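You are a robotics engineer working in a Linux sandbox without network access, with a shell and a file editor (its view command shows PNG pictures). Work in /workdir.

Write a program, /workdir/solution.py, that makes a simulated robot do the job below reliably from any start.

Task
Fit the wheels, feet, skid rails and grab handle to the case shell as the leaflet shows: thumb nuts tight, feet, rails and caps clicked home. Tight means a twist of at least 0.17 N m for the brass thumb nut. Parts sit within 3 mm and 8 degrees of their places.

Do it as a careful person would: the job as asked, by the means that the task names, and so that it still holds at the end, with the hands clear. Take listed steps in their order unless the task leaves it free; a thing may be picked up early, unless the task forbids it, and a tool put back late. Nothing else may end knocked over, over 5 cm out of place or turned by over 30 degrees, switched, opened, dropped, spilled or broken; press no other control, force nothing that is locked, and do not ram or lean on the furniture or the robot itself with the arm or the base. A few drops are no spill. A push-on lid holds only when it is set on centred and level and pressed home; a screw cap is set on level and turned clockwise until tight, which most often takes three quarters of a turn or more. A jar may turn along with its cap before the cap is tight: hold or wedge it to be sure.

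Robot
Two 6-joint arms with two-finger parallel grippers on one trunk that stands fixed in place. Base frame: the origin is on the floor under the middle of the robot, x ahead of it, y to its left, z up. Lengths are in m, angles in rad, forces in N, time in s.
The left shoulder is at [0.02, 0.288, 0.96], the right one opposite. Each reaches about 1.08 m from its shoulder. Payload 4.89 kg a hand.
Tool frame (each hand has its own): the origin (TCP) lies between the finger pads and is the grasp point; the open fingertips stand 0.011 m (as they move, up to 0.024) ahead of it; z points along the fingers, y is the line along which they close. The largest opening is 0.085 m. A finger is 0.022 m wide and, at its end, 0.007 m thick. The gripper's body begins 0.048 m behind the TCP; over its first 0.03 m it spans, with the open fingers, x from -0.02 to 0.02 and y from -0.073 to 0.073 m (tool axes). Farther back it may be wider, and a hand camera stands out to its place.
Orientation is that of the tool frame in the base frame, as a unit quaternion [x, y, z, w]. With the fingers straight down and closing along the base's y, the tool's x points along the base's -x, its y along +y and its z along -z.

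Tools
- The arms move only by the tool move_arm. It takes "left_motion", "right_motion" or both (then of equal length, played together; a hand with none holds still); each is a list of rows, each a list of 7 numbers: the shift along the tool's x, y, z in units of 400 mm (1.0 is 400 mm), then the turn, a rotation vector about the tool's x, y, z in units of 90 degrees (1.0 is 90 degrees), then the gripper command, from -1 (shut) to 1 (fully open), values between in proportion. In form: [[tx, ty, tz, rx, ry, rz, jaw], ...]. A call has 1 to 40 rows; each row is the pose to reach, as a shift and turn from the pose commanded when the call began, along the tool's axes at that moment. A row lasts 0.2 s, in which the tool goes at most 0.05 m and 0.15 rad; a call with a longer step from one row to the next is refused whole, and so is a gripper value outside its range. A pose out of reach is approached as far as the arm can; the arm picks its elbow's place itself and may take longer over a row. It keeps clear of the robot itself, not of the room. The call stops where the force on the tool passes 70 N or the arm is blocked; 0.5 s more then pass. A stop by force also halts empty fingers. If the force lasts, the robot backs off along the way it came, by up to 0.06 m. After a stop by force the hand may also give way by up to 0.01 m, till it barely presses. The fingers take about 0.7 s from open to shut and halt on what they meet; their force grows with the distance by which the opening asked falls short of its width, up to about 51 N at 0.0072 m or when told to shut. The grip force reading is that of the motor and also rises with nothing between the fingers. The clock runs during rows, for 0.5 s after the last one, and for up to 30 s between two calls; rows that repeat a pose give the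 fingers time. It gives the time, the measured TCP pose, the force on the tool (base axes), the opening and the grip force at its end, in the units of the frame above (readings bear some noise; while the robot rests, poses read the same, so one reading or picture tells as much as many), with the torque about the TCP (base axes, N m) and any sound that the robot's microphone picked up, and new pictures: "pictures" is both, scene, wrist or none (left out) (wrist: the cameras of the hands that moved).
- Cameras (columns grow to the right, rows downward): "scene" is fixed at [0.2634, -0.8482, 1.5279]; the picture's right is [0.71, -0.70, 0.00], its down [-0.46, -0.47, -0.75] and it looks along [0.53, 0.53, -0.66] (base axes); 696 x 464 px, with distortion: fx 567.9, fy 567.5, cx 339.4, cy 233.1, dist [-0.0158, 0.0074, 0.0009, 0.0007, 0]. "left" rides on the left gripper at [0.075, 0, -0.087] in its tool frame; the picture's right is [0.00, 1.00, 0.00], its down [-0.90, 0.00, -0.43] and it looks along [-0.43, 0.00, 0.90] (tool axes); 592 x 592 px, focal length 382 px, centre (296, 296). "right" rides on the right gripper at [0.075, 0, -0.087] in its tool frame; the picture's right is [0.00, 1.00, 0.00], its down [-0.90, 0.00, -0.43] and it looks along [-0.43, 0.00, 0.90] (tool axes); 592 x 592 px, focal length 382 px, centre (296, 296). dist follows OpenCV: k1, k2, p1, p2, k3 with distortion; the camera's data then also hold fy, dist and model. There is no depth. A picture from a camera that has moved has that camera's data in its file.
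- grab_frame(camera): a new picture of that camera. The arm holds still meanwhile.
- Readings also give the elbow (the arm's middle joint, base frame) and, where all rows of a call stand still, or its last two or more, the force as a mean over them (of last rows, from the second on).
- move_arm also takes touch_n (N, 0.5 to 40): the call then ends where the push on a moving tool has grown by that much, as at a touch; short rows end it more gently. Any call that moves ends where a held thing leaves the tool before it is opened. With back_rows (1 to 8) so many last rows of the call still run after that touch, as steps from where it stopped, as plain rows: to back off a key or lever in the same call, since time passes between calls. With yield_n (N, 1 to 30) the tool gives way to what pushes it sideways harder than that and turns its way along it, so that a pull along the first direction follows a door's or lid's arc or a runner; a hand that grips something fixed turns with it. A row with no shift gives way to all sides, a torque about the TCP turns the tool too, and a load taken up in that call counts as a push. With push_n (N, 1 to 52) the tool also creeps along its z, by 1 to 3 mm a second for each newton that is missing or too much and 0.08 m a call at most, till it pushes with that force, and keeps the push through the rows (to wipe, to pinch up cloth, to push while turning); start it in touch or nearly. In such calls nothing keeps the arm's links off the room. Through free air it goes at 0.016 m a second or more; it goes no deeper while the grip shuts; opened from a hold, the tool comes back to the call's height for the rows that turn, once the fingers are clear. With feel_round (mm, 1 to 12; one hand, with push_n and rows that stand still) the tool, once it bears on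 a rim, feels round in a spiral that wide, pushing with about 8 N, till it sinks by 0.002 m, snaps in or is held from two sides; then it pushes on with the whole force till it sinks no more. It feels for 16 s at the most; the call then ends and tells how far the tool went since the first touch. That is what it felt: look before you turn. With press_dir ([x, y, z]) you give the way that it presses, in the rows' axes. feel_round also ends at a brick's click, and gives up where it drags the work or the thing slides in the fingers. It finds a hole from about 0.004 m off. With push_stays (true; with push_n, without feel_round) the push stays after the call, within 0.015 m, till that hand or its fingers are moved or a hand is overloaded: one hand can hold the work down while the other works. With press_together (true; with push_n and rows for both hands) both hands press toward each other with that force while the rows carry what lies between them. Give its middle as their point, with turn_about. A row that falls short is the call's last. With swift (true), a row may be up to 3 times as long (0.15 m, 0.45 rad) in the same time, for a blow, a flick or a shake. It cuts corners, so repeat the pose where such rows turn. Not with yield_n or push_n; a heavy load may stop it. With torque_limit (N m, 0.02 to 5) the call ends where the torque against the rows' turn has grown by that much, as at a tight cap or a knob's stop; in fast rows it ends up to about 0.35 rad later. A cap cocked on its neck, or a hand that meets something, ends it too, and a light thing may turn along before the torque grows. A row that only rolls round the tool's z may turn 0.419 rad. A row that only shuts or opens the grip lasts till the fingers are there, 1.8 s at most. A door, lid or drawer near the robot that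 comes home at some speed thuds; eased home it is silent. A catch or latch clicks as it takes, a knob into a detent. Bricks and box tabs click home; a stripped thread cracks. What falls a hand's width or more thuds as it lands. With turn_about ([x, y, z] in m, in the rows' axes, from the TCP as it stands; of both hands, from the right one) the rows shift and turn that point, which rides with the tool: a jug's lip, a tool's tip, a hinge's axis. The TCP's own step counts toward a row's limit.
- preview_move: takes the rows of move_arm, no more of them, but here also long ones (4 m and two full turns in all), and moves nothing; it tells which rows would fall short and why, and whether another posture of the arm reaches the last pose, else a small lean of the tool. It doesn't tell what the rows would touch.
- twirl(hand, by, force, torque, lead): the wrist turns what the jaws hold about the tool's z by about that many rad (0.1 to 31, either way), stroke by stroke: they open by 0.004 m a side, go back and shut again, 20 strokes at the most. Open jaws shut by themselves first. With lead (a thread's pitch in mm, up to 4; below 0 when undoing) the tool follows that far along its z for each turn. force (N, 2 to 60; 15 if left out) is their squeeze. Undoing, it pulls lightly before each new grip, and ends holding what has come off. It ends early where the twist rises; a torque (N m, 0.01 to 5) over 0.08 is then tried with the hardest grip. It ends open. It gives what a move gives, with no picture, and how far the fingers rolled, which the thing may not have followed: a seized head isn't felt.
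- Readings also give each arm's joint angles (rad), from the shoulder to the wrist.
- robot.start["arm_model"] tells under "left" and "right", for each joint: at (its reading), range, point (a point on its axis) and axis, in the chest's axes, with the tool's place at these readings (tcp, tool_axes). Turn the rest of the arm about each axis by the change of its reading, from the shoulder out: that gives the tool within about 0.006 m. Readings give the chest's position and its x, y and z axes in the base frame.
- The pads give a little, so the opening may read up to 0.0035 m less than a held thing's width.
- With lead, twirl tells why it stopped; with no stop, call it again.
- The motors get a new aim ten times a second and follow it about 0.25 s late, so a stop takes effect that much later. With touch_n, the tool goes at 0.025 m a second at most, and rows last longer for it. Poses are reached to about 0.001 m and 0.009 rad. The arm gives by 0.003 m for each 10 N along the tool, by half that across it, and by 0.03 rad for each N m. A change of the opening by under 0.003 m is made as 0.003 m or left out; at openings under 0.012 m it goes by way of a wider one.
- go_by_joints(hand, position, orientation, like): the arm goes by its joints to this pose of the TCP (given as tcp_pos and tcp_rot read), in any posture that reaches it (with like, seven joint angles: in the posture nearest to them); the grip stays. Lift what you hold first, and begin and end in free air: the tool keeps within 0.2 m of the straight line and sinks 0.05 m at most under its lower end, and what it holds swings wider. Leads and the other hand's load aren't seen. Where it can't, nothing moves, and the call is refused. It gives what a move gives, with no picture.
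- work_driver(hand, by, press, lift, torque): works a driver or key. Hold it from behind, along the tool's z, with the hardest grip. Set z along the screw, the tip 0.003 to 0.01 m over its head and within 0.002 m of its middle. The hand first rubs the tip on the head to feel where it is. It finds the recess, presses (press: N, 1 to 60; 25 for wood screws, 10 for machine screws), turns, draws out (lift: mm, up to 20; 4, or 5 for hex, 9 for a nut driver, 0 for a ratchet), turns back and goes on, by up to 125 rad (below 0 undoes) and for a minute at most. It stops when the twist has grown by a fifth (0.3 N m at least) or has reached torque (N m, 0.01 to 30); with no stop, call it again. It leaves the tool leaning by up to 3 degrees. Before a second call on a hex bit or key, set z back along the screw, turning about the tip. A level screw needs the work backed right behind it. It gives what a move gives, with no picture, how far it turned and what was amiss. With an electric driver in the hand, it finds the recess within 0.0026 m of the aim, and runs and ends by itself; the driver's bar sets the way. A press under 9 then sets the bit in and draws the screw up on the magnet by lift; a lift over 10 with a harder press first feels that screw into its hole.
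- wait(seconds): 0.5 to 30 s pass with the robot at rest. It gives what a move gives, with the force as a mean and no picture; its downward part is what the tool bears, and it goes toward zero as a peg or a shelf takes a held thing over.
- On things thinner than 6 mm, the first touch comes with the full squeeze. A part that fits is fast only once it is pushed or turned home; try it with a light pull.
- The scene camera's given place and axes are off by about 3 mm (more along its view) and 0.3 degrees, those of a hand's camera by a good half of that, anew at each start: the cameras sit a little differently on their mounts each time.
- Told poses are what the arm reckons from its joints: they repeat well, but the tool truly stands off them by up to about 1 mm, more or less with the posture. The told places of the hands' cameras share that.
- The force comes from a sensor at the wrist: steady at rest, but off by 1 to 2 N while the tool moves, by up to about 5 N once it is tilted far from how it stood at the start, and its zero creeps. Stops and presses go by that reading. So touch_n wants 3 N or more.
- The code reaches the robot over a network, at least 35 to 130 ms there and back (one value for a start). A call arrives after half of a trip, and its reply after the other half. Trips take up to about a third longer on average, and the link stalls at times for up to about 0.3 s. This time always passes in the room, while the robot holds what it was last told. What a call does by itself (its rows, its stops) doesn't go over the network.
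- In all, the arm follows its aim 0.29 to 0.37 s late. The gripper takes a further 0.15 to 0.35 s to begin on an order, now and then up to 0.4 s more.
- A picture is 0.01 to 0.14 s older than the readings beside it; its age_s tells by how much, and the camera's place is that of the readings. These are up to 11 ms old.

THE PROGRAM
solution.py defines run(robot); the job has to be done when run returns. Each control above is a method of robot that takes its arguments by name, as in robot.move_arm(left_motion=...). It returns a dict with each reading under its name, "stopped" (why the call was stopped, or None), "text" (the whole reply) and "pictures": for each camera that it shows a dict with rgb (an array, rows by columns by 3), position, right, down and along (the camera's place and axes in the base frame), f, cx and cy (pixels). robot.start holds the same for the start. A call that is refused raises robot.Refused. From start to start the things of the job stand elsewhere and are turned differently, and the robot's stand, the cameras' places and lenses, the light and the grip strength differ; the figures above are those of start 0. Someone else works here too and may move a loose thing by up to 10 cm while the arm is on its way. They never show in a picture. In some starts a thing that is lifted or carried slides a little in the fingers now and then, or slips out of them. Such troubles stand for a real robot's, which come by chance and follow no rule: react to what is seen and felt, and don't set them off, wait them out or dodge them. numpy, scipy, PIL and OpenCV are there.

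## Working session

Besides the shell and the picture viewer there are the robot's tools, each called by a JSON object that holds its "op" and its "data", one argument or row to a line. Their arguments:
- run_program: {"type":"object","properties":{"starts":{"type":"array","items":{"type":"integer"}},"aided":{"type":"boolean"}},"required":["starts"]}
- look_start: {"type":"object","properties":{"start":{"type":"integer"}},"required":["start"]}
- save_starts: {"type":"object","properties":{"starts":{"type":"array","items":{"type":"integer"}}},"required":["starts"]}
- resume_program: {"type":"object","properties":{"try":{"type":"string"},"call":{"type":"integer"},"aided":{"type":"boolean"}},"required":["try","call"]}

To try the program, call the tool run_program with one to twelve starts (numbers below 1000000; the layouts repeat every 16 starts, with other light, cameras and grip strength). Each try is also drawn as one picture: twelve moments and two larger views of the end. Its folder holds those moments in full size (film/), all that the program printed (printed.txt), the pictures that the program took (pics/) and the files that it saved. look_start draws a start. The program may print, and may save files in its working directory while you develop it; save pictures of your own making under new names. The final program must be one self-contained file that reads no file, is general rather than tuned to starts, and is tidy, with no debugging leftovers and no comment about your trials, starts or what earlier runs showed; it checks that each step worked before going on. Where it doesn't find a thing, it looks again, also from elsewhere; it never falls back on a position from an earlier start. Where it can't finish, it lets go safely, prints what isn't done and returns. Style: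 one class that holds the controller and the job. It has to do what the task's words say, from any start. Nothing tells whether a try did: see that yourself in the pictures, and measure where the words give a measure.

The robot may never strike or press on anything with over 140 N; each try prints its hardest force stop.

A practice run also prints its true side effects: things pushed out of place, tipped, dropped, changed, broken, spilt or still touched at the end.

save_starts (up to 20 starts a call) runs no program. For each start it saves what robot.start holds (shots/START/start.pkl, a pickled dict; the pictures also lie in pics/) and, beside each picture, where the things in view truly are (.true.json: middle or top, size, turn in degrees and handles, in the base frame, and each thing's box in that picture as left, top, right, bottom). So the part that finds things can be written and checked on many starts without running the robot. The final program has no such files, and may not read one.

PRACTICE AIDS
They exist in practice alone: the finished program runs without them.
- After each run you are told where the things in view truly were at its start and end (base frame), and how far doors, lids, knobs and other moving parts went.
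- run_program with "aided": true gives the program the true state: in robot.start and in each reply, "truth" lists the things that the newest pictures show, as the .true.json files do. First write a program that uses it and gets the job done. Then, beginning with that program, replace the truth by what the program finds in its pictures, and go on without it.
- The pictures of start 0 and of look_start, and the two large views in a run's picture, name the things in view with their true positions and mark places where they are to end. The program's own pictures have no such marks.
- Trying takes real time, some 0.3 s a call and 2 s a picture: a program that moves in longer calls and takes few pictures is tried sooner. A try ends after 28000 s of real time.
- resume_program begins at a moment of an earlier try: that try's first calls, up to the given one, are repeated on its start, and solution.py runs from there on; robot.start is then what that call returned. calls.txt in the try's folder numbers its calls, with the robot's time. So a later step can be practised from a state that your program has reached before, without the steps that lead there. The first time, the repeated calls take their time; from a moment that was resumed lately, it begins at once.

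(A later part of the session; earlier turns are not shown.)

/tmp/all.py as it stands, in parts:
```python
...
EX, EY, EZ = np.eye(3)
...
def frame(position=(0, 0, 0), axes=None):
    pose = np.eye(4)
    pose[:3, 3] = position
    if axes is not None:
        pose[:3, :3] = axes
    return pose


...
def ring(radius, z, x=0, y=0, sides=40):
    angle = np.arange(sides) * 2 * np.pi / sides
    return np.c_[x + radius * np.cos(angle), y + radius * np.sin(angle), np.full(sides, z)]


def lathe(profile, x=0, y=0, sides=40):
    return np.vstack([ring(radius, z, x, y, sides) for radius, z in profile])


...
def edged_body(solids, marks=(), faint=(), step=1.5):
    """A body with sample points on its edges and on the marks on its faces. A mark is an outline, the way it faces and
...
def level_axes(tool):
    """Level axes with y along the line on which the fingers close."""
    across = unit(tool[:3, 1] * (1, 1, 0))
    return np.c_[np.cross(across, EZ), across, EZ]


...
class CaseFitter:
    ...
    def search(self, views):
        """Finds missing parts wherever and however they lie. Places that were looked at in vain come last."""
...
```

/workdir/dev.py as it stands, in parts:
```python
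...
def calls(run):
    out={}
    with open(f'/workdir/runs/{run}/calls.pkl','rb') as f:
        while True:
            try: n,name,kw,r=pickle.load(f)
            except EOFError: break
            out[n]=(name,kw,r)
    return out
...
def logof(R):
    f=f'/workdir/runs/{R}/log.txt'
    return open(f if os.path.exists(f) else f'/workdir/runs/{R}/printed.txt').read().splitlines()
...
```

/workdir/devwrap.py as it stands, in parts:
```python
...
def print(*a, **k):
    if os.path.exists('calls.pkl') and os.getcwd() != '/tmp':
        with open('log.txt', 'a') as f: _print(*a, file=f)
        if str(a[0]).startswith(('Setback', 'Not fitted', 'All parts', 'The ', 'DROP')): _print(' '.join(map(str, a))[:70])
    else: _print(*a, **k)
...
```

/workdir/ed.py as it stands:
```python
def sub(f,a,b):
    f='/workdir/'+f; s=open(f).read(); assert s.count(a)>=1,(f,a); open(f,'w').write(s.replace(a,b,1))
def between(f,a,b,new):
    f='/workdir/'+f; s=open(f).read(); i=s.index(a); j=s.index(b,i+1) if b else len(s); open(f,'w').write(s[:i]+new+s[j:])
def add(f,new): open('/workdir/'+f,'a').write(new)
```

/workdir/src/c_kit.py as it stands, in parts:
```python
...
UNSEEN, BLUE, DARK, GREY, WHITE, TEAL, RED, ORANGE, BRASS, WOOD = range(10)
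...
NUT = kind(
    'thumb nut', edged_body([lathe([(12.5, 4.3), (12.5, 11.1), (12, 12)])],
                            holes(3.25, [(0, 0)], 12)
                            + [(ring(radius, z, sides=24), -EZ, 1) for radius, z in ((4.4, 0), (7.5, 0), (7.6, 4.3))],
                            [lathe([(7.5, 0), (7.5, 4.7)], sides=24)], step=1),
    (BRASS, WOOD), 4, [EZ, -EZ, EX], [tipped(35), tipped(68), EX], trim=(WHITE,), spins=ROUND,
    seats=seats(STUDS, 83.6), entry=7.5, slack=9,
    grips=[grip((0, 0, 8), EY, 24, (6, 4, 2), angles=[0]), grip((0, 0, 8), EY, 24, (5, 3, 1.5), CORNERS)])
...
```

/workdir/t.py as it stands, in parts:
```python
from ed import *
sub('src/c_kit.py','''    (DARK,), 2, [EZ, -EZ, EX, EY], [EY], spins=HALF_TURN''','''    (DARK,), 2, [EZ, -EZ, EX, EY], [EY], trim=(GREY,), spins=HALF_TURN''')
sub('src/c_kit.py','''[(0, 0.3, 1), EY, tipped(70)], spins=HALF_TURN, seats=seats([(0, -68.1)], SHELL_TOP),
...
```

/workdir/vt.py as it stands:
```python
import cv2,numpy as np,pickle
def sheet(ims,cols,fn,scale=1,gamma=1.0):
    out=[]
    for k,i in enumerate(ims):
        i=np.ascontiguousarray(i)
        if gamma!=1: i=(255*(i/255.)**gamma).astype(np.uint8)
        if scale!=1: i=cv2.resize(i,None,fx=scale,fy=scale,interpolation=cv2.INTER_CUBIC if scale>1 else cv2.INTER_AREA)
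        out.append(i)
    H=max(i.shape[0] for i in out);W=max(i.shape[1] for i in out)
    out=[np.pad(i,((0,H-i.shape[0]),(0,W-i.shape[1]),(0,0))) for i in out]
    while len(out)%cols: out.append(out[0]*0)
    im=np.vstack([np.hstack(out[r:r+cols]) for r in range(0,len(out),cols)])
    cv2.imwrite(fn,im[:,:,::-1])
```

```bash
cd /workdir && cat > e.py <<'EOF'
from ed import *
between('src/c_kit.py',"    'thumb nut', edged_body(","    (BRASS, WOOD), 4",'''    'thumb nut', edged_body(
        [lathe([(12.5, 4.3), (12.5, 11.1), (12, 12)])],
        [(ring(3.25, 12, sides=24), EZ, 1), (ring(12.52, 11.1), EZ, 0.6)]
        + [(ring(radius, z, sides=24), -EZ, 1) for radius, z in ((3.25, 0), (4.4, 0), (7.5, 0), (7.6, 4.3))],
        [lathe([(7.5, 0), (7.5, 4.7)], sides=24)], step=1),
''')
EOF
python e.py; cat > stat.py <<'EOF'
import glob,re,sys,collections
H=collections.defaultdict(collections.Counter); worst=[]
for a in sys.argv[1:]:
  for f in sorted(glob.glob(f'runs/{a}_*/log.txt')):
    n=0;name=None
    for l in open(f).read().split('\n')+['] plan end']:
        m=re.search(r'\] down (?!to grasp)([a-z ]+?) (stopped|None)',l)
        if m: n+=1; name=m[1]
        if '] plan ' in l or 'Setback' in l or '] shift ' in l:
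            if n: H[name][n]+=1
            if n>4: worst.append((f[5:16],name,n,l[:12]))
            n=0
for k,v in H.items(): print(k,sorted(v.items()))
print(worst)
EOF
mv stat.py st.py; python st.py 028 029 034; cat t5.py | head -30; time python t5.py 2>&1 | tail -40
```

```text
housing [(1, 54), (2, 2)]
wheel [(1, 56)]
keeper [(1, 55), (3, 1)]
thumb nut [(1, 103), (2, 3), (3, 3), (4, 1), (5, 3)]
foot [(1, 51), (3, 1), (5, 1), (15, 1)]
rail [(1, 45), (2, 5), (3, 1), (8, 1)]
handle [(1, 26)]
cap [(1, 39), (2, 3), (3, 5), (4, 1), (5, 3), (6, 1)]
[('028_start56', 'foot', 15, 'Setback: the'), ('028_start57', 'rail', 8, '[526 1416s] '), ('028_start57', 'cap', 6, '] plan end'), ('029_start69', 'cap', 5, '] plan end'), ('029_start70', 'cap', 5, '[536 1573s] '), ('034_start72', 'thumb nut', 5, '[356 1033s] '), ('034_start76', 'thumb nut', 5, '[425 1376s] '), ('034_start77', 'foot', 5, '[469 1310s] '), ('034_start77', 'cap', 5, '] plan end'), ('034_start82', 'thumb nut', 5, '[241 708s] p')]
from idt import *
from multiprocessing import Pool
EV=[('026',49,516,'x'),('026',49,533,'y'),('026',49,550,'none'),('026',49,656,'none'),('026',49,760,'none'),('026',49,630,'none'),('024',49,498,'x'),('024',49,510,'x'),('024',49,599,'x'),('024',49,2192,'x'),('024',49,2281,'x'),('024',49,2384,'x'),('024',50,366,'z'),('023',41,79,'z'),('023',47,133,'z'),('023',47,146,'z'),
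('024',50,138,'-'),('024',52,143,'-'),('024',53,311,'-'),('024',54,332,'-'),('023',37,184,'-'),('024',52,40,'z'),('024',53,329,'z'),('023',36,154,'z'),('024',52,218,'x'),
('024',54,651,'-'),('024',54,664,'-'),('024',54,628,'z'),('024',54,694,'z'),('024',53,94,'z'),('023',36,181,'z'),('024',54,571,'x'),
('024',53,35,'z'),('023',33,49,'z'),('023',36,250,'?'),('023',37,71,'z'),('023',39,42,'z'),('023',41,262,'?'),('023',42,34,'z'),('023',47,50,'z'),('023',36,93,'x'),('023',39,89,'x')]
def one(e):
    R,n=f'{e[0]}_start{e[1]}',e[2]
    J,V,sort,point=event(R,n); J.dev=J.dev_fit=lambda *a:None
    U=J.unexplained(V,sort); J.recognise(U,sort,point); best=J.last_fit[2]
    keep=[]
    for t in sorted(J.last_guesses,key=lambda t:-t.rating):
        if not any(same_way_up(sort,t.pose,o.pose) for o in keep): keep.append(t)
    keep=keep[:4]
    for v in U: v.gripper=None
    pickle.dump((sort.name,[{k:x for k,x in vars(v).items() if k in('rgb','labels','pose','f','centre')} for v in U],[(t.pose,t.match,t.rating) for t in keep]),open(f'/tmp/ev_{e[0]}_{e[1]}_{n}.pk','wb'))
    return f'{e[1]} {n} {sort.name[:7]} true {e[3]} got {best[2,:3].round(1)} | '+'  '.join(f'{t.pose[2,:3].round(1)} m{t.match:.2f} r{t.rating:.2f} s{stray_edges(U,sort.body,t.pose):.2f}' for t in keep[:3])
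if __name__=='__main__':
    with Pool(2) as p:
        for l in p.imap(one,EV): print(re.sub(r' +',' ',l).replace('-0. ','0 ').replace('0. ','0 '),flush=True)
49 550 rail true none got [-1. -0.1 0.1] | [-1. -0.1 0.1] m0.59 r0.41 s0.03 [ 0 0 -1.] m0.55 r0.37 s0.02 [-0.5 0 -0.9] m0.54 r0.36 s0.03
49 656 rail true none got [1. 0.1 0.1] | [-0.5 0.2 -0.9] m0.61 r0.44 s0.02 [1. 0.1 0.1] m0.60 r0.41 s0.04 [-1. 0.1 -0.1] m0.59 r0.41 s0.01
49 760 rail true none got [ 1. 0 -0.] | [-0.8 0.1 0.5] m0.58 r0.40 s0.03 [-0.4 0 0.9] m0.56 r0.38 s0.02 [ 1. 0 -0.] m0.52 r0.37 s0.10
49 630 rail true none got [ 0 0 1.] | [ 0 0 1.] m0.22 r-0.06 s0.71 [-1. 0 -0.] m0.19 r-0.11 s0.71 [ 0 0 -1.] m0.18 r-0.12 s1.00
49 498 rail true x got [ 1. -0.1 -0.1] | [ 1. -0.1 -0.1] m0.83 r0.71 s0.26 [ 0.1 -0.1 1. ] m0.84 r0.65 s0.54 [ 0.2 0.1 -1. ] m0.81 r0.64 s0.39
49 510 rail true x got [1. 0.1 0 ] | [1. 0.1 0 ] m0.71 r0.51 s0.48 [0 0 -1.] m0.71 r0.41 s1.00 [0 0.1 1. ] m0.72 r0.39 s1.00
49 599 rail true x got [1. 0 0.] | [1. 0 0.] m0.76 r0.69 s0.23 [0 0 1.] m0.83 r0.62 s0.78 [-0.8 0 0.7] m0.71 r0.47 s0.50
49 2192 rail true x got [ 1. 0 0.] | [ 1. 0 0.] m0.78 r0.74 s0.14 [0 0 1.] m0.77 r0.59 s0.68 [ 0 0 -1.] m0.71 r0.47 s0.80
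49 2281 rail true x got [1. 0 0.] | [1. 0 0.] m0.74 r0.74 s0.02 [ 0 0 1.] m0.75 r0.56 s0.71 [0 0 -1.] m0.72 r0.44 s0.75
49 2384 rail true x got [-1. 0 -0.] | [-1. 0 -0.] m0.75 r0.70 s0.17 [0 0 1.] m0.74 r0.54 s0.75 [0.7 0 0.7] m0.70 r0.43 s0.41
50 366 rail true z got [0 0 1.] | [0 0 1.] m0.83 r0.85 s0.00 [1. 0 0.1] m0.83 r0.70 s0.07 [ 0 0 -1.] m0.79 r0.59 s0.36
41 79 rail true z got [0 0 1.] | [0 0 1.] m0.82 r0.83 s0.04 [ 1. 0 0.1] m0.84 r0.74 s0.13 [ 0.1 0 -1. ] m0.80 r0.60 s0.33
47 133 rail true z got [-0.1 0 1. ] | [-0.1 0 1. ] m0.85 r0.77 s0.06 [ 1. 0 -0.1] m0.79 r0.63 s0.20 [-0.3 0 1. ] m0.70 r0.60 s0.19
47 146 rail true z got [-0.1 0 1. ] | [-0.1 0 1. ] m0.83 r0.77 s0.08 [ 1. 0 -0.1] m0.79 r0.64 s0.24 [-0.3 0 1. ] m0.69 r0.56 s0.25
50 138 thumb n true - got [ 0 0 -1.] | [ 0 0 -1.] m0.83 r0.81 s0.05 [0 0 1.] m0.85 r0.44 s1.00 [-0.3 -0.3 -0.9] m0.64 r0.42 s0.38
52 143 thumb n true - got [ 0 0 -1.] | [ 0 0 -1.] m0.80 r0.77 s0.12 [ 1. 0 0.] m0.50 r0.43 s0.22 [ 0 -0.6 -0.8] m0.66 r0.41 s0.26
53 311 thumb n true - got [0 0 -1.] | [0 0 -1.] m0.72 r0.66 s0.19 [ 0.3 -0.4 -0.9] m0.67 r0.41 s0.48 [0 0 1.] m0.69 r0.41 s1.00
54 332 thumb n true - got [ 0 0 -1.] | [ 0 0 -1.] m0.83 r0.80 s0.08 [-0.1 -0.5 -0.9] m0.66 r0.41 s0.45 [0 0 1.] m0.80 r0.41 s1.00
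37 184 thumb n true - got [ 0 0 -1.] | [ 0 0 -1.] m0.85 r0.80 s0.16 [ 0.2 0.1 -1. ] m0.73 r0.48 s0.50 [0 0 1.] m0.87 r0.44 s1.00
52 40 thumb n true z got [0 0 1.] | [0 0 1.] m0.87 r0.89 s0.02 [0 0 -1.] m0.72 r0.65 s0.05 [ 0.5 0 0.9] m0.75 r0.57 s0.34
53 329 thumb n true z got [0 0 1.] | [0 0 1.] m0.79 r0.80 s0.01 [0 0 -1.] m0.66 r0.57 s0.11 [ 0.1 0.5 -0.9] m0.62 r0.51 s0.22
36 154 thumb n true z got [0 0 1.] | [0 0 1.] m0.78 r0.75 s0.18 [-0.1 0.4 0.9] m0.72 r0.57 s0.34 [ 0 0 -1.] m0.67 r0.55 s0.15
52 218 thumb n true x got [ 0.3 -1. 0 ] | [ 0.3 -1. 0 ] m0.77 r0.73 s0.13 [ 0.2 0.9 -0.4] m0.59 r0.39 s0.35 [ 0.3 -0.7 -0.6] m0.62 r0.37 s0.66
54 651 cap true - got [0 0 -1.] | [0 0 -1.] m0.84 r0.82 s0.06 [0 -1. 0.] m0.71 r0.71 s0.02 [ 0 0 1.] m0.83 r0.62 s0.61
54 664 cap true - got [0 0 -1.] | [0 0 -1.] m0.85 r0.83 s0.06 [-0.7 -0.7 0 ] m0.72 r0.72 s0.00 [0 0 1.] m0.87 r0.66 s0.58
54 628 cap true z got [0 0 1.] | [0 0 1.] m0.86 r0.83 s0.00 [ 0 0 -1.] m0.78 r0.68 s0.07 [ 1. 0 -0.] m0.69 r0.68 s0.02
54 694 cap true z got [ 0 0 1.] | [ 0 0 1.] m0.89 r0.86 s0.00 [0 0 -1.] m0.80 r0.71 s0.09 [ 1. 0 0.] m0.70 r0.69 s0.01
53 94 cap true z got [0 0 1.] | [0 0 1.] m0.90 r0.92 s0.00 [ 0 0 -1.] m0.81 r0.68 s0.13 [0 -1. -0.] m0.68 r0.67 s0.03
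36 181 cap true z got [ 0 0 1.] | [ 0 0 1.] m0.78 r0.80 s0.00 [ 1. 0 -0.] m0.66 r0.65 s0.03 [0 0 -1.] m0.68 r0.61 s0.23
54 571 cap true x got [0 1. 0.] | [0 1. 0.] m0.85 r0.85 s0.00 [0 0.8 0.6] m0.65 r0.59 s0.05 [ 0.8 0 -0.6] m0.65 r0.57 s0.09
53 35 housing true z got [0 0 1.] | [0 0 1.] m0.83 r0.76 s0.10 [ 0 0 -1.] m0.81 r0.69 s0.20 [ 1. 0 -0.] m0.75 r0.35 s1.00
33 49 housing true z got [0 0 1.] | [0 0 1.] m0.81 r0.80 s0.10 [0 0 -1.] m0.79 r0.73 s0.20 [ 1. 0 -0.] m0.74 r0.38 s1.00
36 250 housing true ? got [0 0 -1.] | [0 0 -1.] m0.87 r0.85 s0.04 [ 0 0 1.] m0.83 r0.82 s0.09 [ 1. 0 -0.] m0.67 r0.37 s1.00
37 71 housing true z got [0 0 1.] | [0 0 1.] m0.80 r0.77 s0.17 [0 0 -1.] m0.78 r0.71 s0.25 [ 1. 0 -0.] m0.68 r0.38 s1.00
39 42 housing true z got [0 0 1.] | [0 0 1.] m0.86 r0.83 s0.17 [ 0 0 -1.] m0.86 r0.78 s0.25 [-1. 0 0.] m0.67 r0.37 s1.00
41 262 housing true ? got [0 0 -1.] | [0 0 -1.] m0.70 r0.66 s0.14 [0 0 1.] m0.68 r0.64 s0.20 [-1. 0 0.] m0.67 r0.37 s1.00
42 34 housing true z got [ 0 0 1.] | [ 0 0 1.] m0.87 r0.86 s0.09 [0 0 -1.] m0.84 r0.78 s0.20 [1. 0 0.] m0.64 r0.32 s1.00
47 50 housing true z got [0 0 1.] | [0 0 1.] m0.71 r0.66 s0.22 [ 0 0 -1.] m0.67 r0.57 s0.32 [-1. 0 -0.] m0.75 r0.37 s1.00
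36 93 housing true x got [-1. 0 0.] | [-1. 0 0.] m0.83 r0.78 s0.18 [ 0 0 1.] m0.57 r0.50 s0.31 [0 0 -1.] m0.58 r0.48 s0.33
39 89 housing true x got [ 1. 0 -0.] | [ 1. 0 -0.] m0.80 r0.63 s0.57 [0 0 1.] m0.59 r0.40 s0.71 [0 0 -1.] m0.59 r0.37 s0.74
real	6m37.941s
user	12m59.557s
sys	0m1.822s
```

```bash
cd /workdir && cat > q.py <<'EOF'
from dev import *
for a in ('028','029','034'):
  for d in sorted(glob.glob(f'/workdir/runs/{a}_*')):
    R=os.path.basename(d); c=calls(R); seq=[]
    for l in logof(R)+['[0 ] plan end']:
        m=re.match(r'\[(\d+) .*\] down (?!to grasp)([a-z ]+?) (?:stopped|None).*\[([^\[\]]*)\]\s*$',l)
        if m:
            r=c[int(m[1])][2]; h='left' if 'left_motion' in c[int(m[1])][1] else 'right'
            T=frame(r[h+'_tcp_pos'],Rotation.from_quat(r[h+'_tcp_rot']).as_matrix()); v=np.array(m[3].split(),float)
            seq.append((m[2],h,level_axes(T).T@v,math.degrees(math.acos(min(-T[2,2],1))),int(m[1])))
        if '] plan ' in l or 'Setback' in l or '] shift ' in l:
            if len(seq)>1 and seq[0][0]!='thumb nut': print(R[-2:],seq[0][4],seq[0][0],seq[0][1][0],f'{seq[0][3]:.0f}deg',' '.join(f'({v[0]:.1f},{v[1]:.1f},{v[2]:.1f})' for _,_,v,_,_ in seq))
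            seq=[]
EOF
python q.py
```

```text
56 383 foot l 50deg (0.6,1.2,12.7) (-0.2,0.4,13.9) (0.1,-0.9,13.8) (-0.7,0.8,13.7) (0.7,-0.1,13.9) (-1.1,-1.1,13.8) (1.1,-0.5,13.8) (0.0,1.3,13.8) (-1.7,1.5,14.0) (-1.7,0.5,13.8) (-1.8,-0.8,13.7) (0.3,-1.3,13.8) (1.6,-1.1,13.9) (2.1,0.3,14.0) (1.5,0.9,13.9)
57 148 keeper l 20deg (-0.3,-0.1,11.6) (-0.2,-0.1,11.8) (-1.7,0.3,3.6)
57 455 rail l 0deg (0.8,-0.8,7.9) (1.4,-0.6,2.0)
57 480 rail l 0deg (-0.4,0.0,8.1) (0.9,-0.6,7.1) (-1.2,-0.2,8.0) (1.4,0.5,6.2) (-0.5,-1.0,7.8) (0.4,0.1,8.2) (1.6,-0.2,6.7) (1.9,-0.2,1.3)
57 586 cap l 0deg (-0.5,0.3,10.0) (0.4,0.9,10.5) (-0.0,-0.0,10.5) (-0.5,0.7,9.6) (0.2,-0.3,10.5) (-1.1,0.2,3.9)
60 625 rail l 2deg (1.1,0.4,8.2) (1.4,-0.0,2.7)
62 38 housing l 20deg (0.4,-1.1,50.5) (-1.0,0.0,0.2)
62 502 cap r 0deg (0.3,-0.2,9.6) (-0.5,-0.7,3.3)
63 480 rail l 1deg (0.6,0.5,5.2) (0.8,0.7,0.8)
67 380 rail l 2deg (1.3,0.4,8.0) (1.6,0.3,1.7)
69 604 rail l 5deg (-0.2,0.1,7.9) (0.2,-0.1,7.7) (-1.1,0.3,2.7)
69 673 cap r 1deg (-0.6,-0.0,9.4) (0.1,-0.8,10.9) (-0.0,0.4,10.3) (0.2,-0.6,10.7) (-0.6,0.2,4.0)
70 505 cap r 1deg (-0.6,-0.0,8.7) (-0.3,-0.5,9.2) (-0.4,0.4,8.4) (-0.1,-0.3,9.4) (-0.2,-0.1,3.1)
70 548 cap r 1deg (0.2,-0.3,8.2) (-0.6,-0.7,8.3) (-0.3,0.7,2.1)
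73 609 cap l 1deg (-0.9,0.6,10.2) (0.3,0.8,11.7) (-0.9,-0.9,11.7) (-1.1,0.1,4.8)
75 495 cap r 0deg (0.1,0.6,9.1) (0.3,-0.9,9.9) (-0.6,0.6,3.3)
77 437 foot r 54deg (-0.6,0.0,11.4) (-1.0,-0.1,11.7) (0.7,0.7,11.7) (-1.3,-0.1,10.9) (-0.6,0.3,2.3)
77 543 cap r 0deg (-0.2,0.2,8.3) (0.1,-0.4,9.2) (-0.2,0.7,3.1)
77 576 cap r 1deg (0.1,-0.1,9.6) (-0.4,-0.6,9.7) (-0.2,0.2,9.3) (0.4,-0.8,10.3) (-0.7,0.5,3.7)
78 22 housing l 0deg (0.5,0.1,38.5) (2.0,-0.2,-0.5)
79 568 rail l 0deg (0.2,-0.3,7.0) (1.1,0.1,1.3)
80 473 cap r 1deg (0.2,-0.0,8.7) (0.7,-0.3,9.0) (-0.4,0.5,2.8)
81 521 cap r 1deg (0.2,-0.7,8.0) (-0.4,-0.4,2.5)
81 550 cap r 5deg (0.1,0.4,9.5) (-0.4,0.9,2.8)
82 400 foot r 55deg (-0.3,-0.1,11.6) (-0.4,0.9,10.9) (0.0,1.2,2.5)
82 515 cap r 0deg (-0.0,-0.1,8.3) (-0.1,-0.3,9.2) (0.5,0.6,3.4)
```

```bash
cd /workdir && cat > sl.py <<'EOF'
import glob,re,sys
for f in sorted(glob.glob('runs/02[3-9]_*/log.txt')+glob.glob('runs/0[3-9]*/log.txt')):
    if len(sys.argv)>1 and f[5:8] not in sys.argv[1:]: continue
    L=open(f).read().split('\n'); out=[]
    for i,l in enumerate(L):
        if 'slipped' in l or 'no longer in the fingers' in l:
            g=next((m for m in L[i::-1] if '] gripped ' in m),'] gripped ? e'); name=re.search(r'gripped ([a-z ?]+?) (e|not)',g)[1]
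            up=next((re.search(r'=> (\S+) (\[[^\]]*\])',m) for m in L[i:i+60] if f'] identify {name}' in m),None)
            out.append(name+(re.sub(r'\s+',' ',up[2]) if up else ''))
    if out: print(f[5:16],'; '.join(out))
EOF
python sl.py; cat x6.py
```

```text
024_start48 foot[ 0.26 0.96 -0.06]
024_start49 rail[-0.14 0.08 0.99]; rail[-0. -0. 1.]; rail
024_start50 thumb nut[-0. 0. -1.]; thumb nut[-0. -0. -1.]
024_start52 thumb nut[ 0. 0. -1.]; thumb nut[-1. -0. 0.]
024_start53 housing[0. 0. 1.]; thumb nut[ 0. 0. -1.]
024_start54 thumb nut[ 0. 0. -1.]; cap[-0.71 0.71 0. ]; cap[ 0. -0. -1.]
028_start60 housing[0. 0. 1.]; thumb nut[ 0. -0. -1.]; thumb nut[0.87 0.5 0. ]
029_start69 thumb nut[-0. -0. 1.]; thumb nut[-0. 0. 1.]; thumb nut[ 0. -0. -1.]; foot[ 1. -0. -0.06]
034_start73 thumb nut[-0. -0. 1.]
034_start76 thumb nut[-0. -0. 1.]; thumb nut[ 0. 0. -1.]
034_start79 wheel[-0.04 -0.04 1. ]; thumb nut[ 0. -0. -1.]
def run(robot):
    J = make(robot); J.patience = 24
    rng = np.random.default_rng(int(robot.start['left_tcp_pos'][0] * 1e4))
    todo = {s.name for s in STEPS if rng.random() < 0.55}
    real = J.insert
    def insert(seat):
        part = J.held
        if part.sort.name not in todo: return real(seat)
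        todo.discard(part.sort.name)
        hand = part.hand
        way = J.way_to(hand, within_reach(hand, J.over(seat, part.sort.entry + 40)))
        way = way[:max(3, int(len(way) * rng.uniform(0.1, 1.0)))]
        J.move(hand, way)
        if rng.random() < 0.5:
            goal = J.tool[hand] @ frame(axes=turn(np.r_[rng.uniform(-0.4, 0.4), rng.uniform(-0.5, 0.5), 0]))
            if reachable(hand, goal): J.move(hand, [goal])
        print('DROP', part.sort.name, (J.tool[hand] @ part.hold)[:3, 3])
        J.open_to(hand, part.width + 0.02)
        raise J.Setback('dropped on purpose')
    J.insert = insert
    tries = {}
    undone, survey = J.undone, J.survey
    def counting():
        sort = next((s for s in STEPS if J.undone(s)), None); tries[sort.name] = tries.get(sort.name, 0) + 1; survey()
    J.survey = counting
    J.undone = lambda sort: 0 if tries.get(sort.name, 0) > 4 else undone(sort)
    J.work()
    print('The skipped:', [k for k, v in tries.items() if v > 4])
```

```bash
cd /workdir; ls; wc -l src/*.py; cat build.py
```

```text
bak_028
base.py
build.py
cal.py
dev.py
devwrap.py
e.py
ed.py
fin.py
idt.py
kin_test.py
lg.sh
meas.py
o0.txt
pics
q.py
q2.py
runs
shots
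sl.py
solution.py
src
st.py
start0
t.py
t2.py
t3.py
t4.py
t5.py
t6.py
t7.py
t8.py
v
vt.py
x1.py
x2.py
x3.py
x4.py
x5.py
x6.py
x7.py
x8.py
   212 src/a_geo.py
    90 src/b_arm.py
   183 src/c_kit.py
   341 src/d_see.py
   151 src/e_plan.py
   433 src/f_job.py
   580 src/g_job.py
  1990 total
"""build.py final | build.py [exp.py] [state file]"""
import sys,glob,base64,re
src=''.join(open(f).read() for f in sorted(glob.glob('src/*.py')))
a=sys.argv[1:]
if a==['final']:
    out=''.join(l for l in src.splitlines(True) if not l.rstrip().endswith('# DEV'))
else:
    exp=[x for x in a if x.endswith('.py')]; st=[x for x in a if x.endswith('.z')]
    out=src+open('devwrap.py').read()
    out+='STATE=%r\nFIRST=%d\n'%((base64.b64encode(open(st[0],'rb').read()).decode(),int(re.search(r'_(\d+)\.z',st[0])[1])) if st else ('',0))
    out+=open(exp[0]).read() if exp else 'def run(robot):\n    job = make(robot); t = _time.process_time(); job.work(); print("cpu", _time.process_time() - t)\n'
open('solution.py','w').write(out); compile(out,'s','exec'); print(len(out.splitlines()),'lines')
```

```bash
cd /workdir; cat src/a_geo.py src/b_arm.py
```

```text
"""Fits wheels, feet, skid rails and grab handle to a case shell, in the leaflet's order.

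The hand cameras find every part by its colour and measure it by fitting the edges of its shape. The shell is slid
to where the arms reach all its studs. Each part is then picked up, measured in the fingers, lined up with its seat,
let down by touch, pressed or screwed home, and checked in a picture.
"""
import math
from functools import lru_cache
from itertools import product, takewhile
from types import SimpleNamespace as Record

import cv2
import numpy as np
from scipy.spatial import ConvexHull, KDTree
from scipy.spatial.transform import Rotation

MM = 0.001
DEGREE = math.pi / 180
EX, EY, EZ = np.eye(3)
HANDS = ('left', 'right')


# ---------------------------------------------------------------- poses

def frame(position=(0, 0, 0), axes=None):
    pose = np.eye(4)
    pose[:3, 3] = position
    if axes is not None:
        pose[:3, :3] = axes
    return pose


def turn(vector):
    return cv2.Rodrigues(np.asarray(vector, float))[0]


def turn_vector(axes):
    return Rotation.from_matrix(axes).as_rotvec()


def spin(angle, axis=EZ):
    return frame(axes=turn(axis * angle))


def inverse(pose):
    return frame(-pose[:3, :3].T @ pose[:3, 3], pose[:3, :3].T)


def apply(pose, points):
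    return np.asarray(points) @ pose[:3, :3].T + pose[:3, 3]


def shifted(pose, shift):
    moved = np.array(pose)
    moved[..., :3, 3] += shift
    return moved


def turned(pose, vector, centre):
    """The pose turned about a point."""
    axes = turn(vector)
    return frame(centre + axes @ (pose[:3, 3] - centre), axes @ pose[:3, :3])


def unit(vector):
    return vector / np.linalg.norm(vector, axis=-1, keepdims=True)


def swing(start, end):
    """The shortest turn that brings one direction to another."""
    axis = np.cross(start, end)
    sine = np.linalg.norm(axis)
    return (axis / sine if sine > 1e-9 else EY) * math.atan2(sine, start @ end)


def line(start, end, step=45 * MM, angle=0.13):
    """Poses on the straight way from one pose to another, the first left out."""
    shift, vector = end[:3, 3] - start[:3, 3], turn_vector(end[:3, :3] @ start[:3, :3].T)
    count = math.ceil(max(np.linalg.norm(shift) / step, np.linalg.norm(vector) / angle, 0.5))
    return [frame(start[:3, 3] + shift * k / count, turn(vector * k / count) @ start[:3, :3])
            for k in range(1, count + 1)]


# ---------------------------------------------------------------- shapes (given in mm)

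def box(x0, x1, y0, y1, z0, z1):
    return np.array([(x, y, z) for x in (x0, x1) for y in (y0, y1) for z in (z0, z1)], float)


def ring(radius, z, x=0, y=0, sides=40):
    angle = np.arange(sides) * 2 * np.pi / sides
    return np.c_[x + radius * np.cos(angle), y + radius * np.sin(angle), np.full(sides, z)]


def lathe(profile, x=0, y=0, sides=40):
    return np.vstack([ring(radius, z, x, y, sides) for radius, z in profile])


def rectangle(x0, x1, y0, y1, z):
    return np.array([(x0, y0, z), (x1, y0, z), (x1, y1, z), (x0, y1, z)], float)


def rounded(half_x, half_y, corner, z0, z1, fillet):
    """A block with round corners and a round top edge."""
    levels = [(corner, z0)] + [(corner - fillet * (1 - math.cos(a)) + 0.01, z1 - fillet * (1 - math.sin(a)))
                               for a in np.linspace(0, np.pi / 2, 6)]
    return np.vstack([lathe(levels, sx * (half_x - corner), sy * (half_y - corner), 28)
                      for sx in (-1, 1) for sy in (-1, 1)])


def mirrored(solids, axis):
    """The solids and their mirror images across one axis."""
    return list(solids) + [solid * (1 - 2 * axis) for solid in solids]


def depth_in(planes, points):
    """How far points lie outside a convex solid; below zero inside."""
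    return (points @ planes[:, :3].T + planes[:, 3]).max(-1)


def outside(body, points):
    return np.min([depth_in(planes, points) for planes in body.planes], axis=0)


def lattice(low, high, step):
    """Evenly spread points that fill a box."""
    axes = [np.linspace(a, b, math.ceil((b - a) / step) + 1) for a, b in zip(low, high)]
    return np.stack(np.meshgrid(*axes, indexing='ij'), -1).reshape(-1, len(axes))


def solid_body(solids):
    """A body of convex solids."""
    hulls = [ConvexHull(points * MM) for points in solids]
    corners = [hull.points[hull.vertices] for hull in hulls]
    middles = [(c.min(0) + c.max(0)) / 2 for c in corners]
    vertices = np.vstack(corners)
    middle = (vertices.min(0) + vertices.max(0)) / 2
    return Record(hulls=hulls, planes=[np.unique(hull.equations.round(7), axis=0) for hull in hulls],
                  corners=corners, middles=middles, vertices=vertices, middle=middle,
                  radii=[np.linalg.norm(c - m, axis=1).max() for c, m in zip(corners, middles)],
                  radius=np.linalg.norm(vertices - middle, axis=1).max())


def edged_body(solids, marks=(), faint=(), step=1.5):
    """A body with sample points on its edges and on the marks on its faces. A mark is an outline, the way it faces and
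    its weight. Faint solids show no usable edges."""
    body = solid_body(list(solids) + list(faint))
    samples = []

    def sample(a, b, face_a, face_b, sharp, least=0.0):
        count = max(1, round(np.linalg.norm(b - a) / (step * MM)))
        along = (np.arange(count)[:, None] + 0.5) / count
        weight = max(np.linalg.norm(b - a) / count / (step * MM), least)
        return np.c_[a + along * (b - a), np.tile(np.r_[unit(b - a), face_a, face_b, sharp, weight], (count, 1))]

    for index, hull in enumerate(body.hulls[:len(solids)]):
        own = []
        for face, (corners, neighbours) in enumerate(zip(hull.simplices, hull.neighbors)):
            for k, other in enumerate(neighbours):
                bend = hull.equations[face, :3] @ hull.equations[other, :3]
                if other > face and bend < 0.99999:
                    a, b = hull.points[np.delete(corners, k)]
                    own.append(sample(a, b, hull.equations[face, :3], hull.equations[other, :3], bend < 0.85))
        own = np.vstack(own)
        for other, planes in enumerate(body.planes):
            if other != index:
                own = own[depth_in(planes, own[:, :3]) > 0.05 * MM]
        samples.append(own)
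    for outline, normal, weight in marks:
        samples += [sample(a * MM, b * MM, normal, normal, True, 0.6) * np.r_[np.ones(13), weight]
                    for a, b in zip(outline, np.roll(outline, 1, 0))]
    samples = np.vstack(samples)
    body.points, body.tangents, body.face_a, body.face_b = np.split(samples[:, :12], 4, axis=1)
    body.sharp, body.weights = samples[:, 12] > 0, samples[:, 13]
    return body


def skin(solids, step):
    """Points spread over the faces of convex solids."""
    points = []
    for hull in solid_body(solids).hulls:
        for a, b, c in hull.points[hull.simplices]:
            count = math.ceil(max(np.linalg.norm(side) for side in (b - a, c - a, c - b)) / (step * MM))
            points += [a + (i * (b - a) + j * (c - a)) / count for i in range(count + 1) for j in range(count + 1 - i)]
    points = np.array(points)
    return points[np.unique(np.round(points / (0.7 * step * MM)), axis=0, return_index=True)[1]]


def hidden(points, eye, body, pose, margin=-0.15 * MM):
    """Which points the body, grown by the margin, hides from the eye."""
    back = inverse(pose)
    points, eye = apply(back, points), apply(back, eye)
    rays = points - eye
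    squares = (rays ** 2).sum(1)

    def passing(middle, radius):
        closest = np.clip(rays @ (middle - eye) / squares, 0, 1)
        return ((eye + closest[:, None] * rays - middle) ** 2).sum(1) < (radius + 2 * abs(margin)) ** 2

    result = np.zeros(len(points), bool)
    if not passing(body.middle, body.radius).any():
        return result
    for planes, middle, radius in zip(body.planes, body.middles, body.radii):
        near = np.flatnonzero(passing(middle, radius) & ~result)
        if len(near):
            start = planes[:, :3] @ eye + planes[:, 3] - margin
            slope = rays[near] @ planes[:, :3].T
            crossing = -start / np.where(np.abs(slope) < 1e-12, 1e-12, slope)
            enter = np.where(slope < 0, crossing, 0).max(1)
            leave = np.where(slope >= 0, crossing, 1).min(1)
            result[near] = enter < np.minimum(leave, 1)
    return result


# ---------------------------------------------------------------- the arms

ARM_BASE = np.array([0.06, -0.42, 0.96])
UPPER_ARM, FOREARM, SIDE_STEP, WRIST, HAND = 0.425, 0.392, 0.134, 0.1, 0.242
JOINT_LOW = np.array([-2.8, -1.5, 0.25, -1.0, 0.4, -2.9])
JOINT_HIGH = np.array([2.8, 1.85, 2.7, 3.0, 2.75, 2.9])
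MIRROR = {'left': np.array([1.0, -1, 1]), 'right': np.ones(3)}
FULL_OPENING = 85 * MM
CAMERA = np.array([75, 0, -87]) * MM
DOWN = turn(EY * math.pi)


def arm_posture(hand, poses):
    """For tool poses, the joint angles (NaN out of reach) and the places of the wrist's three housings."""
    mirror = MIRROR[hand]
    axes = poses[..., :3, :3] * np.outer(mirror, mirror)
    ahead = axes[..., 2]
    outer = poses[..., :3, 3] * mirror - ARM_BASE - HAND * ahead
    with np.errstate(invalid='ignore'):
        pan = np.arctan2(outer[..., 1], outer[..., 0]) - np.arcsin(SIDE_STEP / np.hypot(outer[..., 0], outer[..., 1]))
        out = np.stack([np.cos(pan), np.sin(pan), 0 * pan], -1)
        side = np.cross(EZ, out)
        link = unit(np.cross(ahead, side))
        inner = outer - WRIST * link
        far, high = (inner * out).sum(-1), inner[..., 2]
        elbow = np.arccos((far ** 2 + high ** 2 - UPPER_ARM ** 2 - FOREARM ** 2) / (2 * UPPER_ARM * FOREARM))
        lift = np.arctan2(far, high) - np.arctan2(FOREARM * np.sin(elbow), UPPER_ARM + FOREARM * np.cos(elbow))
        joints = np.stack([pan, lift, elbow, lift + elbow - np.arctan2(-link[..., 2], (link * out).sum(-1)),
                           np.arccos((ahead * side).sum(-1)),
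                           np.arctan2((link * axes[..., 1]).sum(-1), -(link * axes[..., 0]).sum(-1))], -1)
    return joints, (np.stack([outer, inner, inner - SIDE_STEP * side], -2) + ARM_BASE) * mirror


def tool_pose(hand, joints):
    pan, lift, elbow, tilt, bend, roll = joints
    out, side = np.array([math.cos(pan), math.sin(pan), 0]), np.array([-math.sin(pan), math.cos(pan), 0])
    link = math.cos(lift + elbow - tilt) * out - math.sin(lift + elbow - tilt) * EZ
    ahead = math.cos(bend) * side + math.sin(bend) * np.cross(side, link)
    across = -math.cos(roll) * link - math.sin(roll) * np.cross(ahead, link)
    position = ARM_BASE + SIDE_STEP * side + WRIST * link + HAND * ahead
    for length, angle in ((UPPER_ARM, lift), (FOREARM, lift + elbow)):
        position = position + length * (math.sin(angle) * out + math.cos(angle) * EZ)
    mirror = MIRROR[hand]
    return frame(position * mirror, np.c_[across, np.cross(ahead, across), ahead] * np.outer(mirror, mirror))


def reachable(hand, poses):
    joints = arm_posture(hand, poses)[0]
    return ((joints > JOINT_LOW) & (joints < JOINT_HIGH)).all(-1)


def within_reach(hand, pose):
    """The pose, drawn level toward the arm's base until the arm spans the distance."""
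    inward = unit((ARM_BASE * MIRROR[hand] - pose[:3, 3]) * (1, 1, 0))
    options = shifted(np.tile(pose, (200, 1, 1)), np.arange(200)[:, None] * 2 * MM * inward)
    return options[np.argmax(arm_posture(hand, options)[0][:, 2] > JOINT_LOW[2] - 0.05)]


def fingertip(opening):
    """How far the fingertips stand ahead of the tool's origin."""
    return math.sqrt((57.1 * MM) ** 2 - (opening / 2 - 4.9 * MM) ** 2) - 32.9 * MM


@lru_cache(None)
def gripper_solids(millimetres):
    """The fingers at an opening, and the rest of the hand."""
    half, tip = millimetres / 2, fingertip(millimetres * MM) / MM
    knuckle = [(13, half + 2, tip - 38), (13, half + 14, tip - 38), (13, half + 30, tip - 44),
               (18, half + 2, tip - 55), (13, half + 31, tip - 52), (19.5, 7, -80),
               (14, 61 + 0.08 * millimetres, -60 - 0.33 * millimetres)]
    fingers = [box(-11, 11, half, half + 7, tip - 37.5, tip), box(-7.5, 7.5, half + 5, half + 12, tip - 40, tip - 7)]
    rest_of_hand = [np.vstack([rectangle(-20, 20, -21, 21, -48), box(-30, 30, -40, 40, -105, -78)]),
                    lathe([(38, -200), (38, -100)], sides=12), box(-56, -30, -16, 16, -126, -79),
                    np.array([(x, y, z) for y in (-16, 16) for x, z in ((64, -91), (84, -80), (100, -108), (79, -119))])]
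    return mirrored(fingers, EY), mirrored([np.vstack(mirrored([np.array(knuckle)], EX))], EY) + rest_of_hand


@lru_cache(None)
def gripper_body(millimetres):
    """What of the hand can stand in its camera's picture."""
    fingers, others = gripper_solids(millimetres)
    return solid_body(fingers + others[:3])


@lru_cache(None)
def gripper_points(millimetres):
    fingers, others = gripper_solids(millimetres)
    return skin(fingers, 5), skin(others, 10)
```

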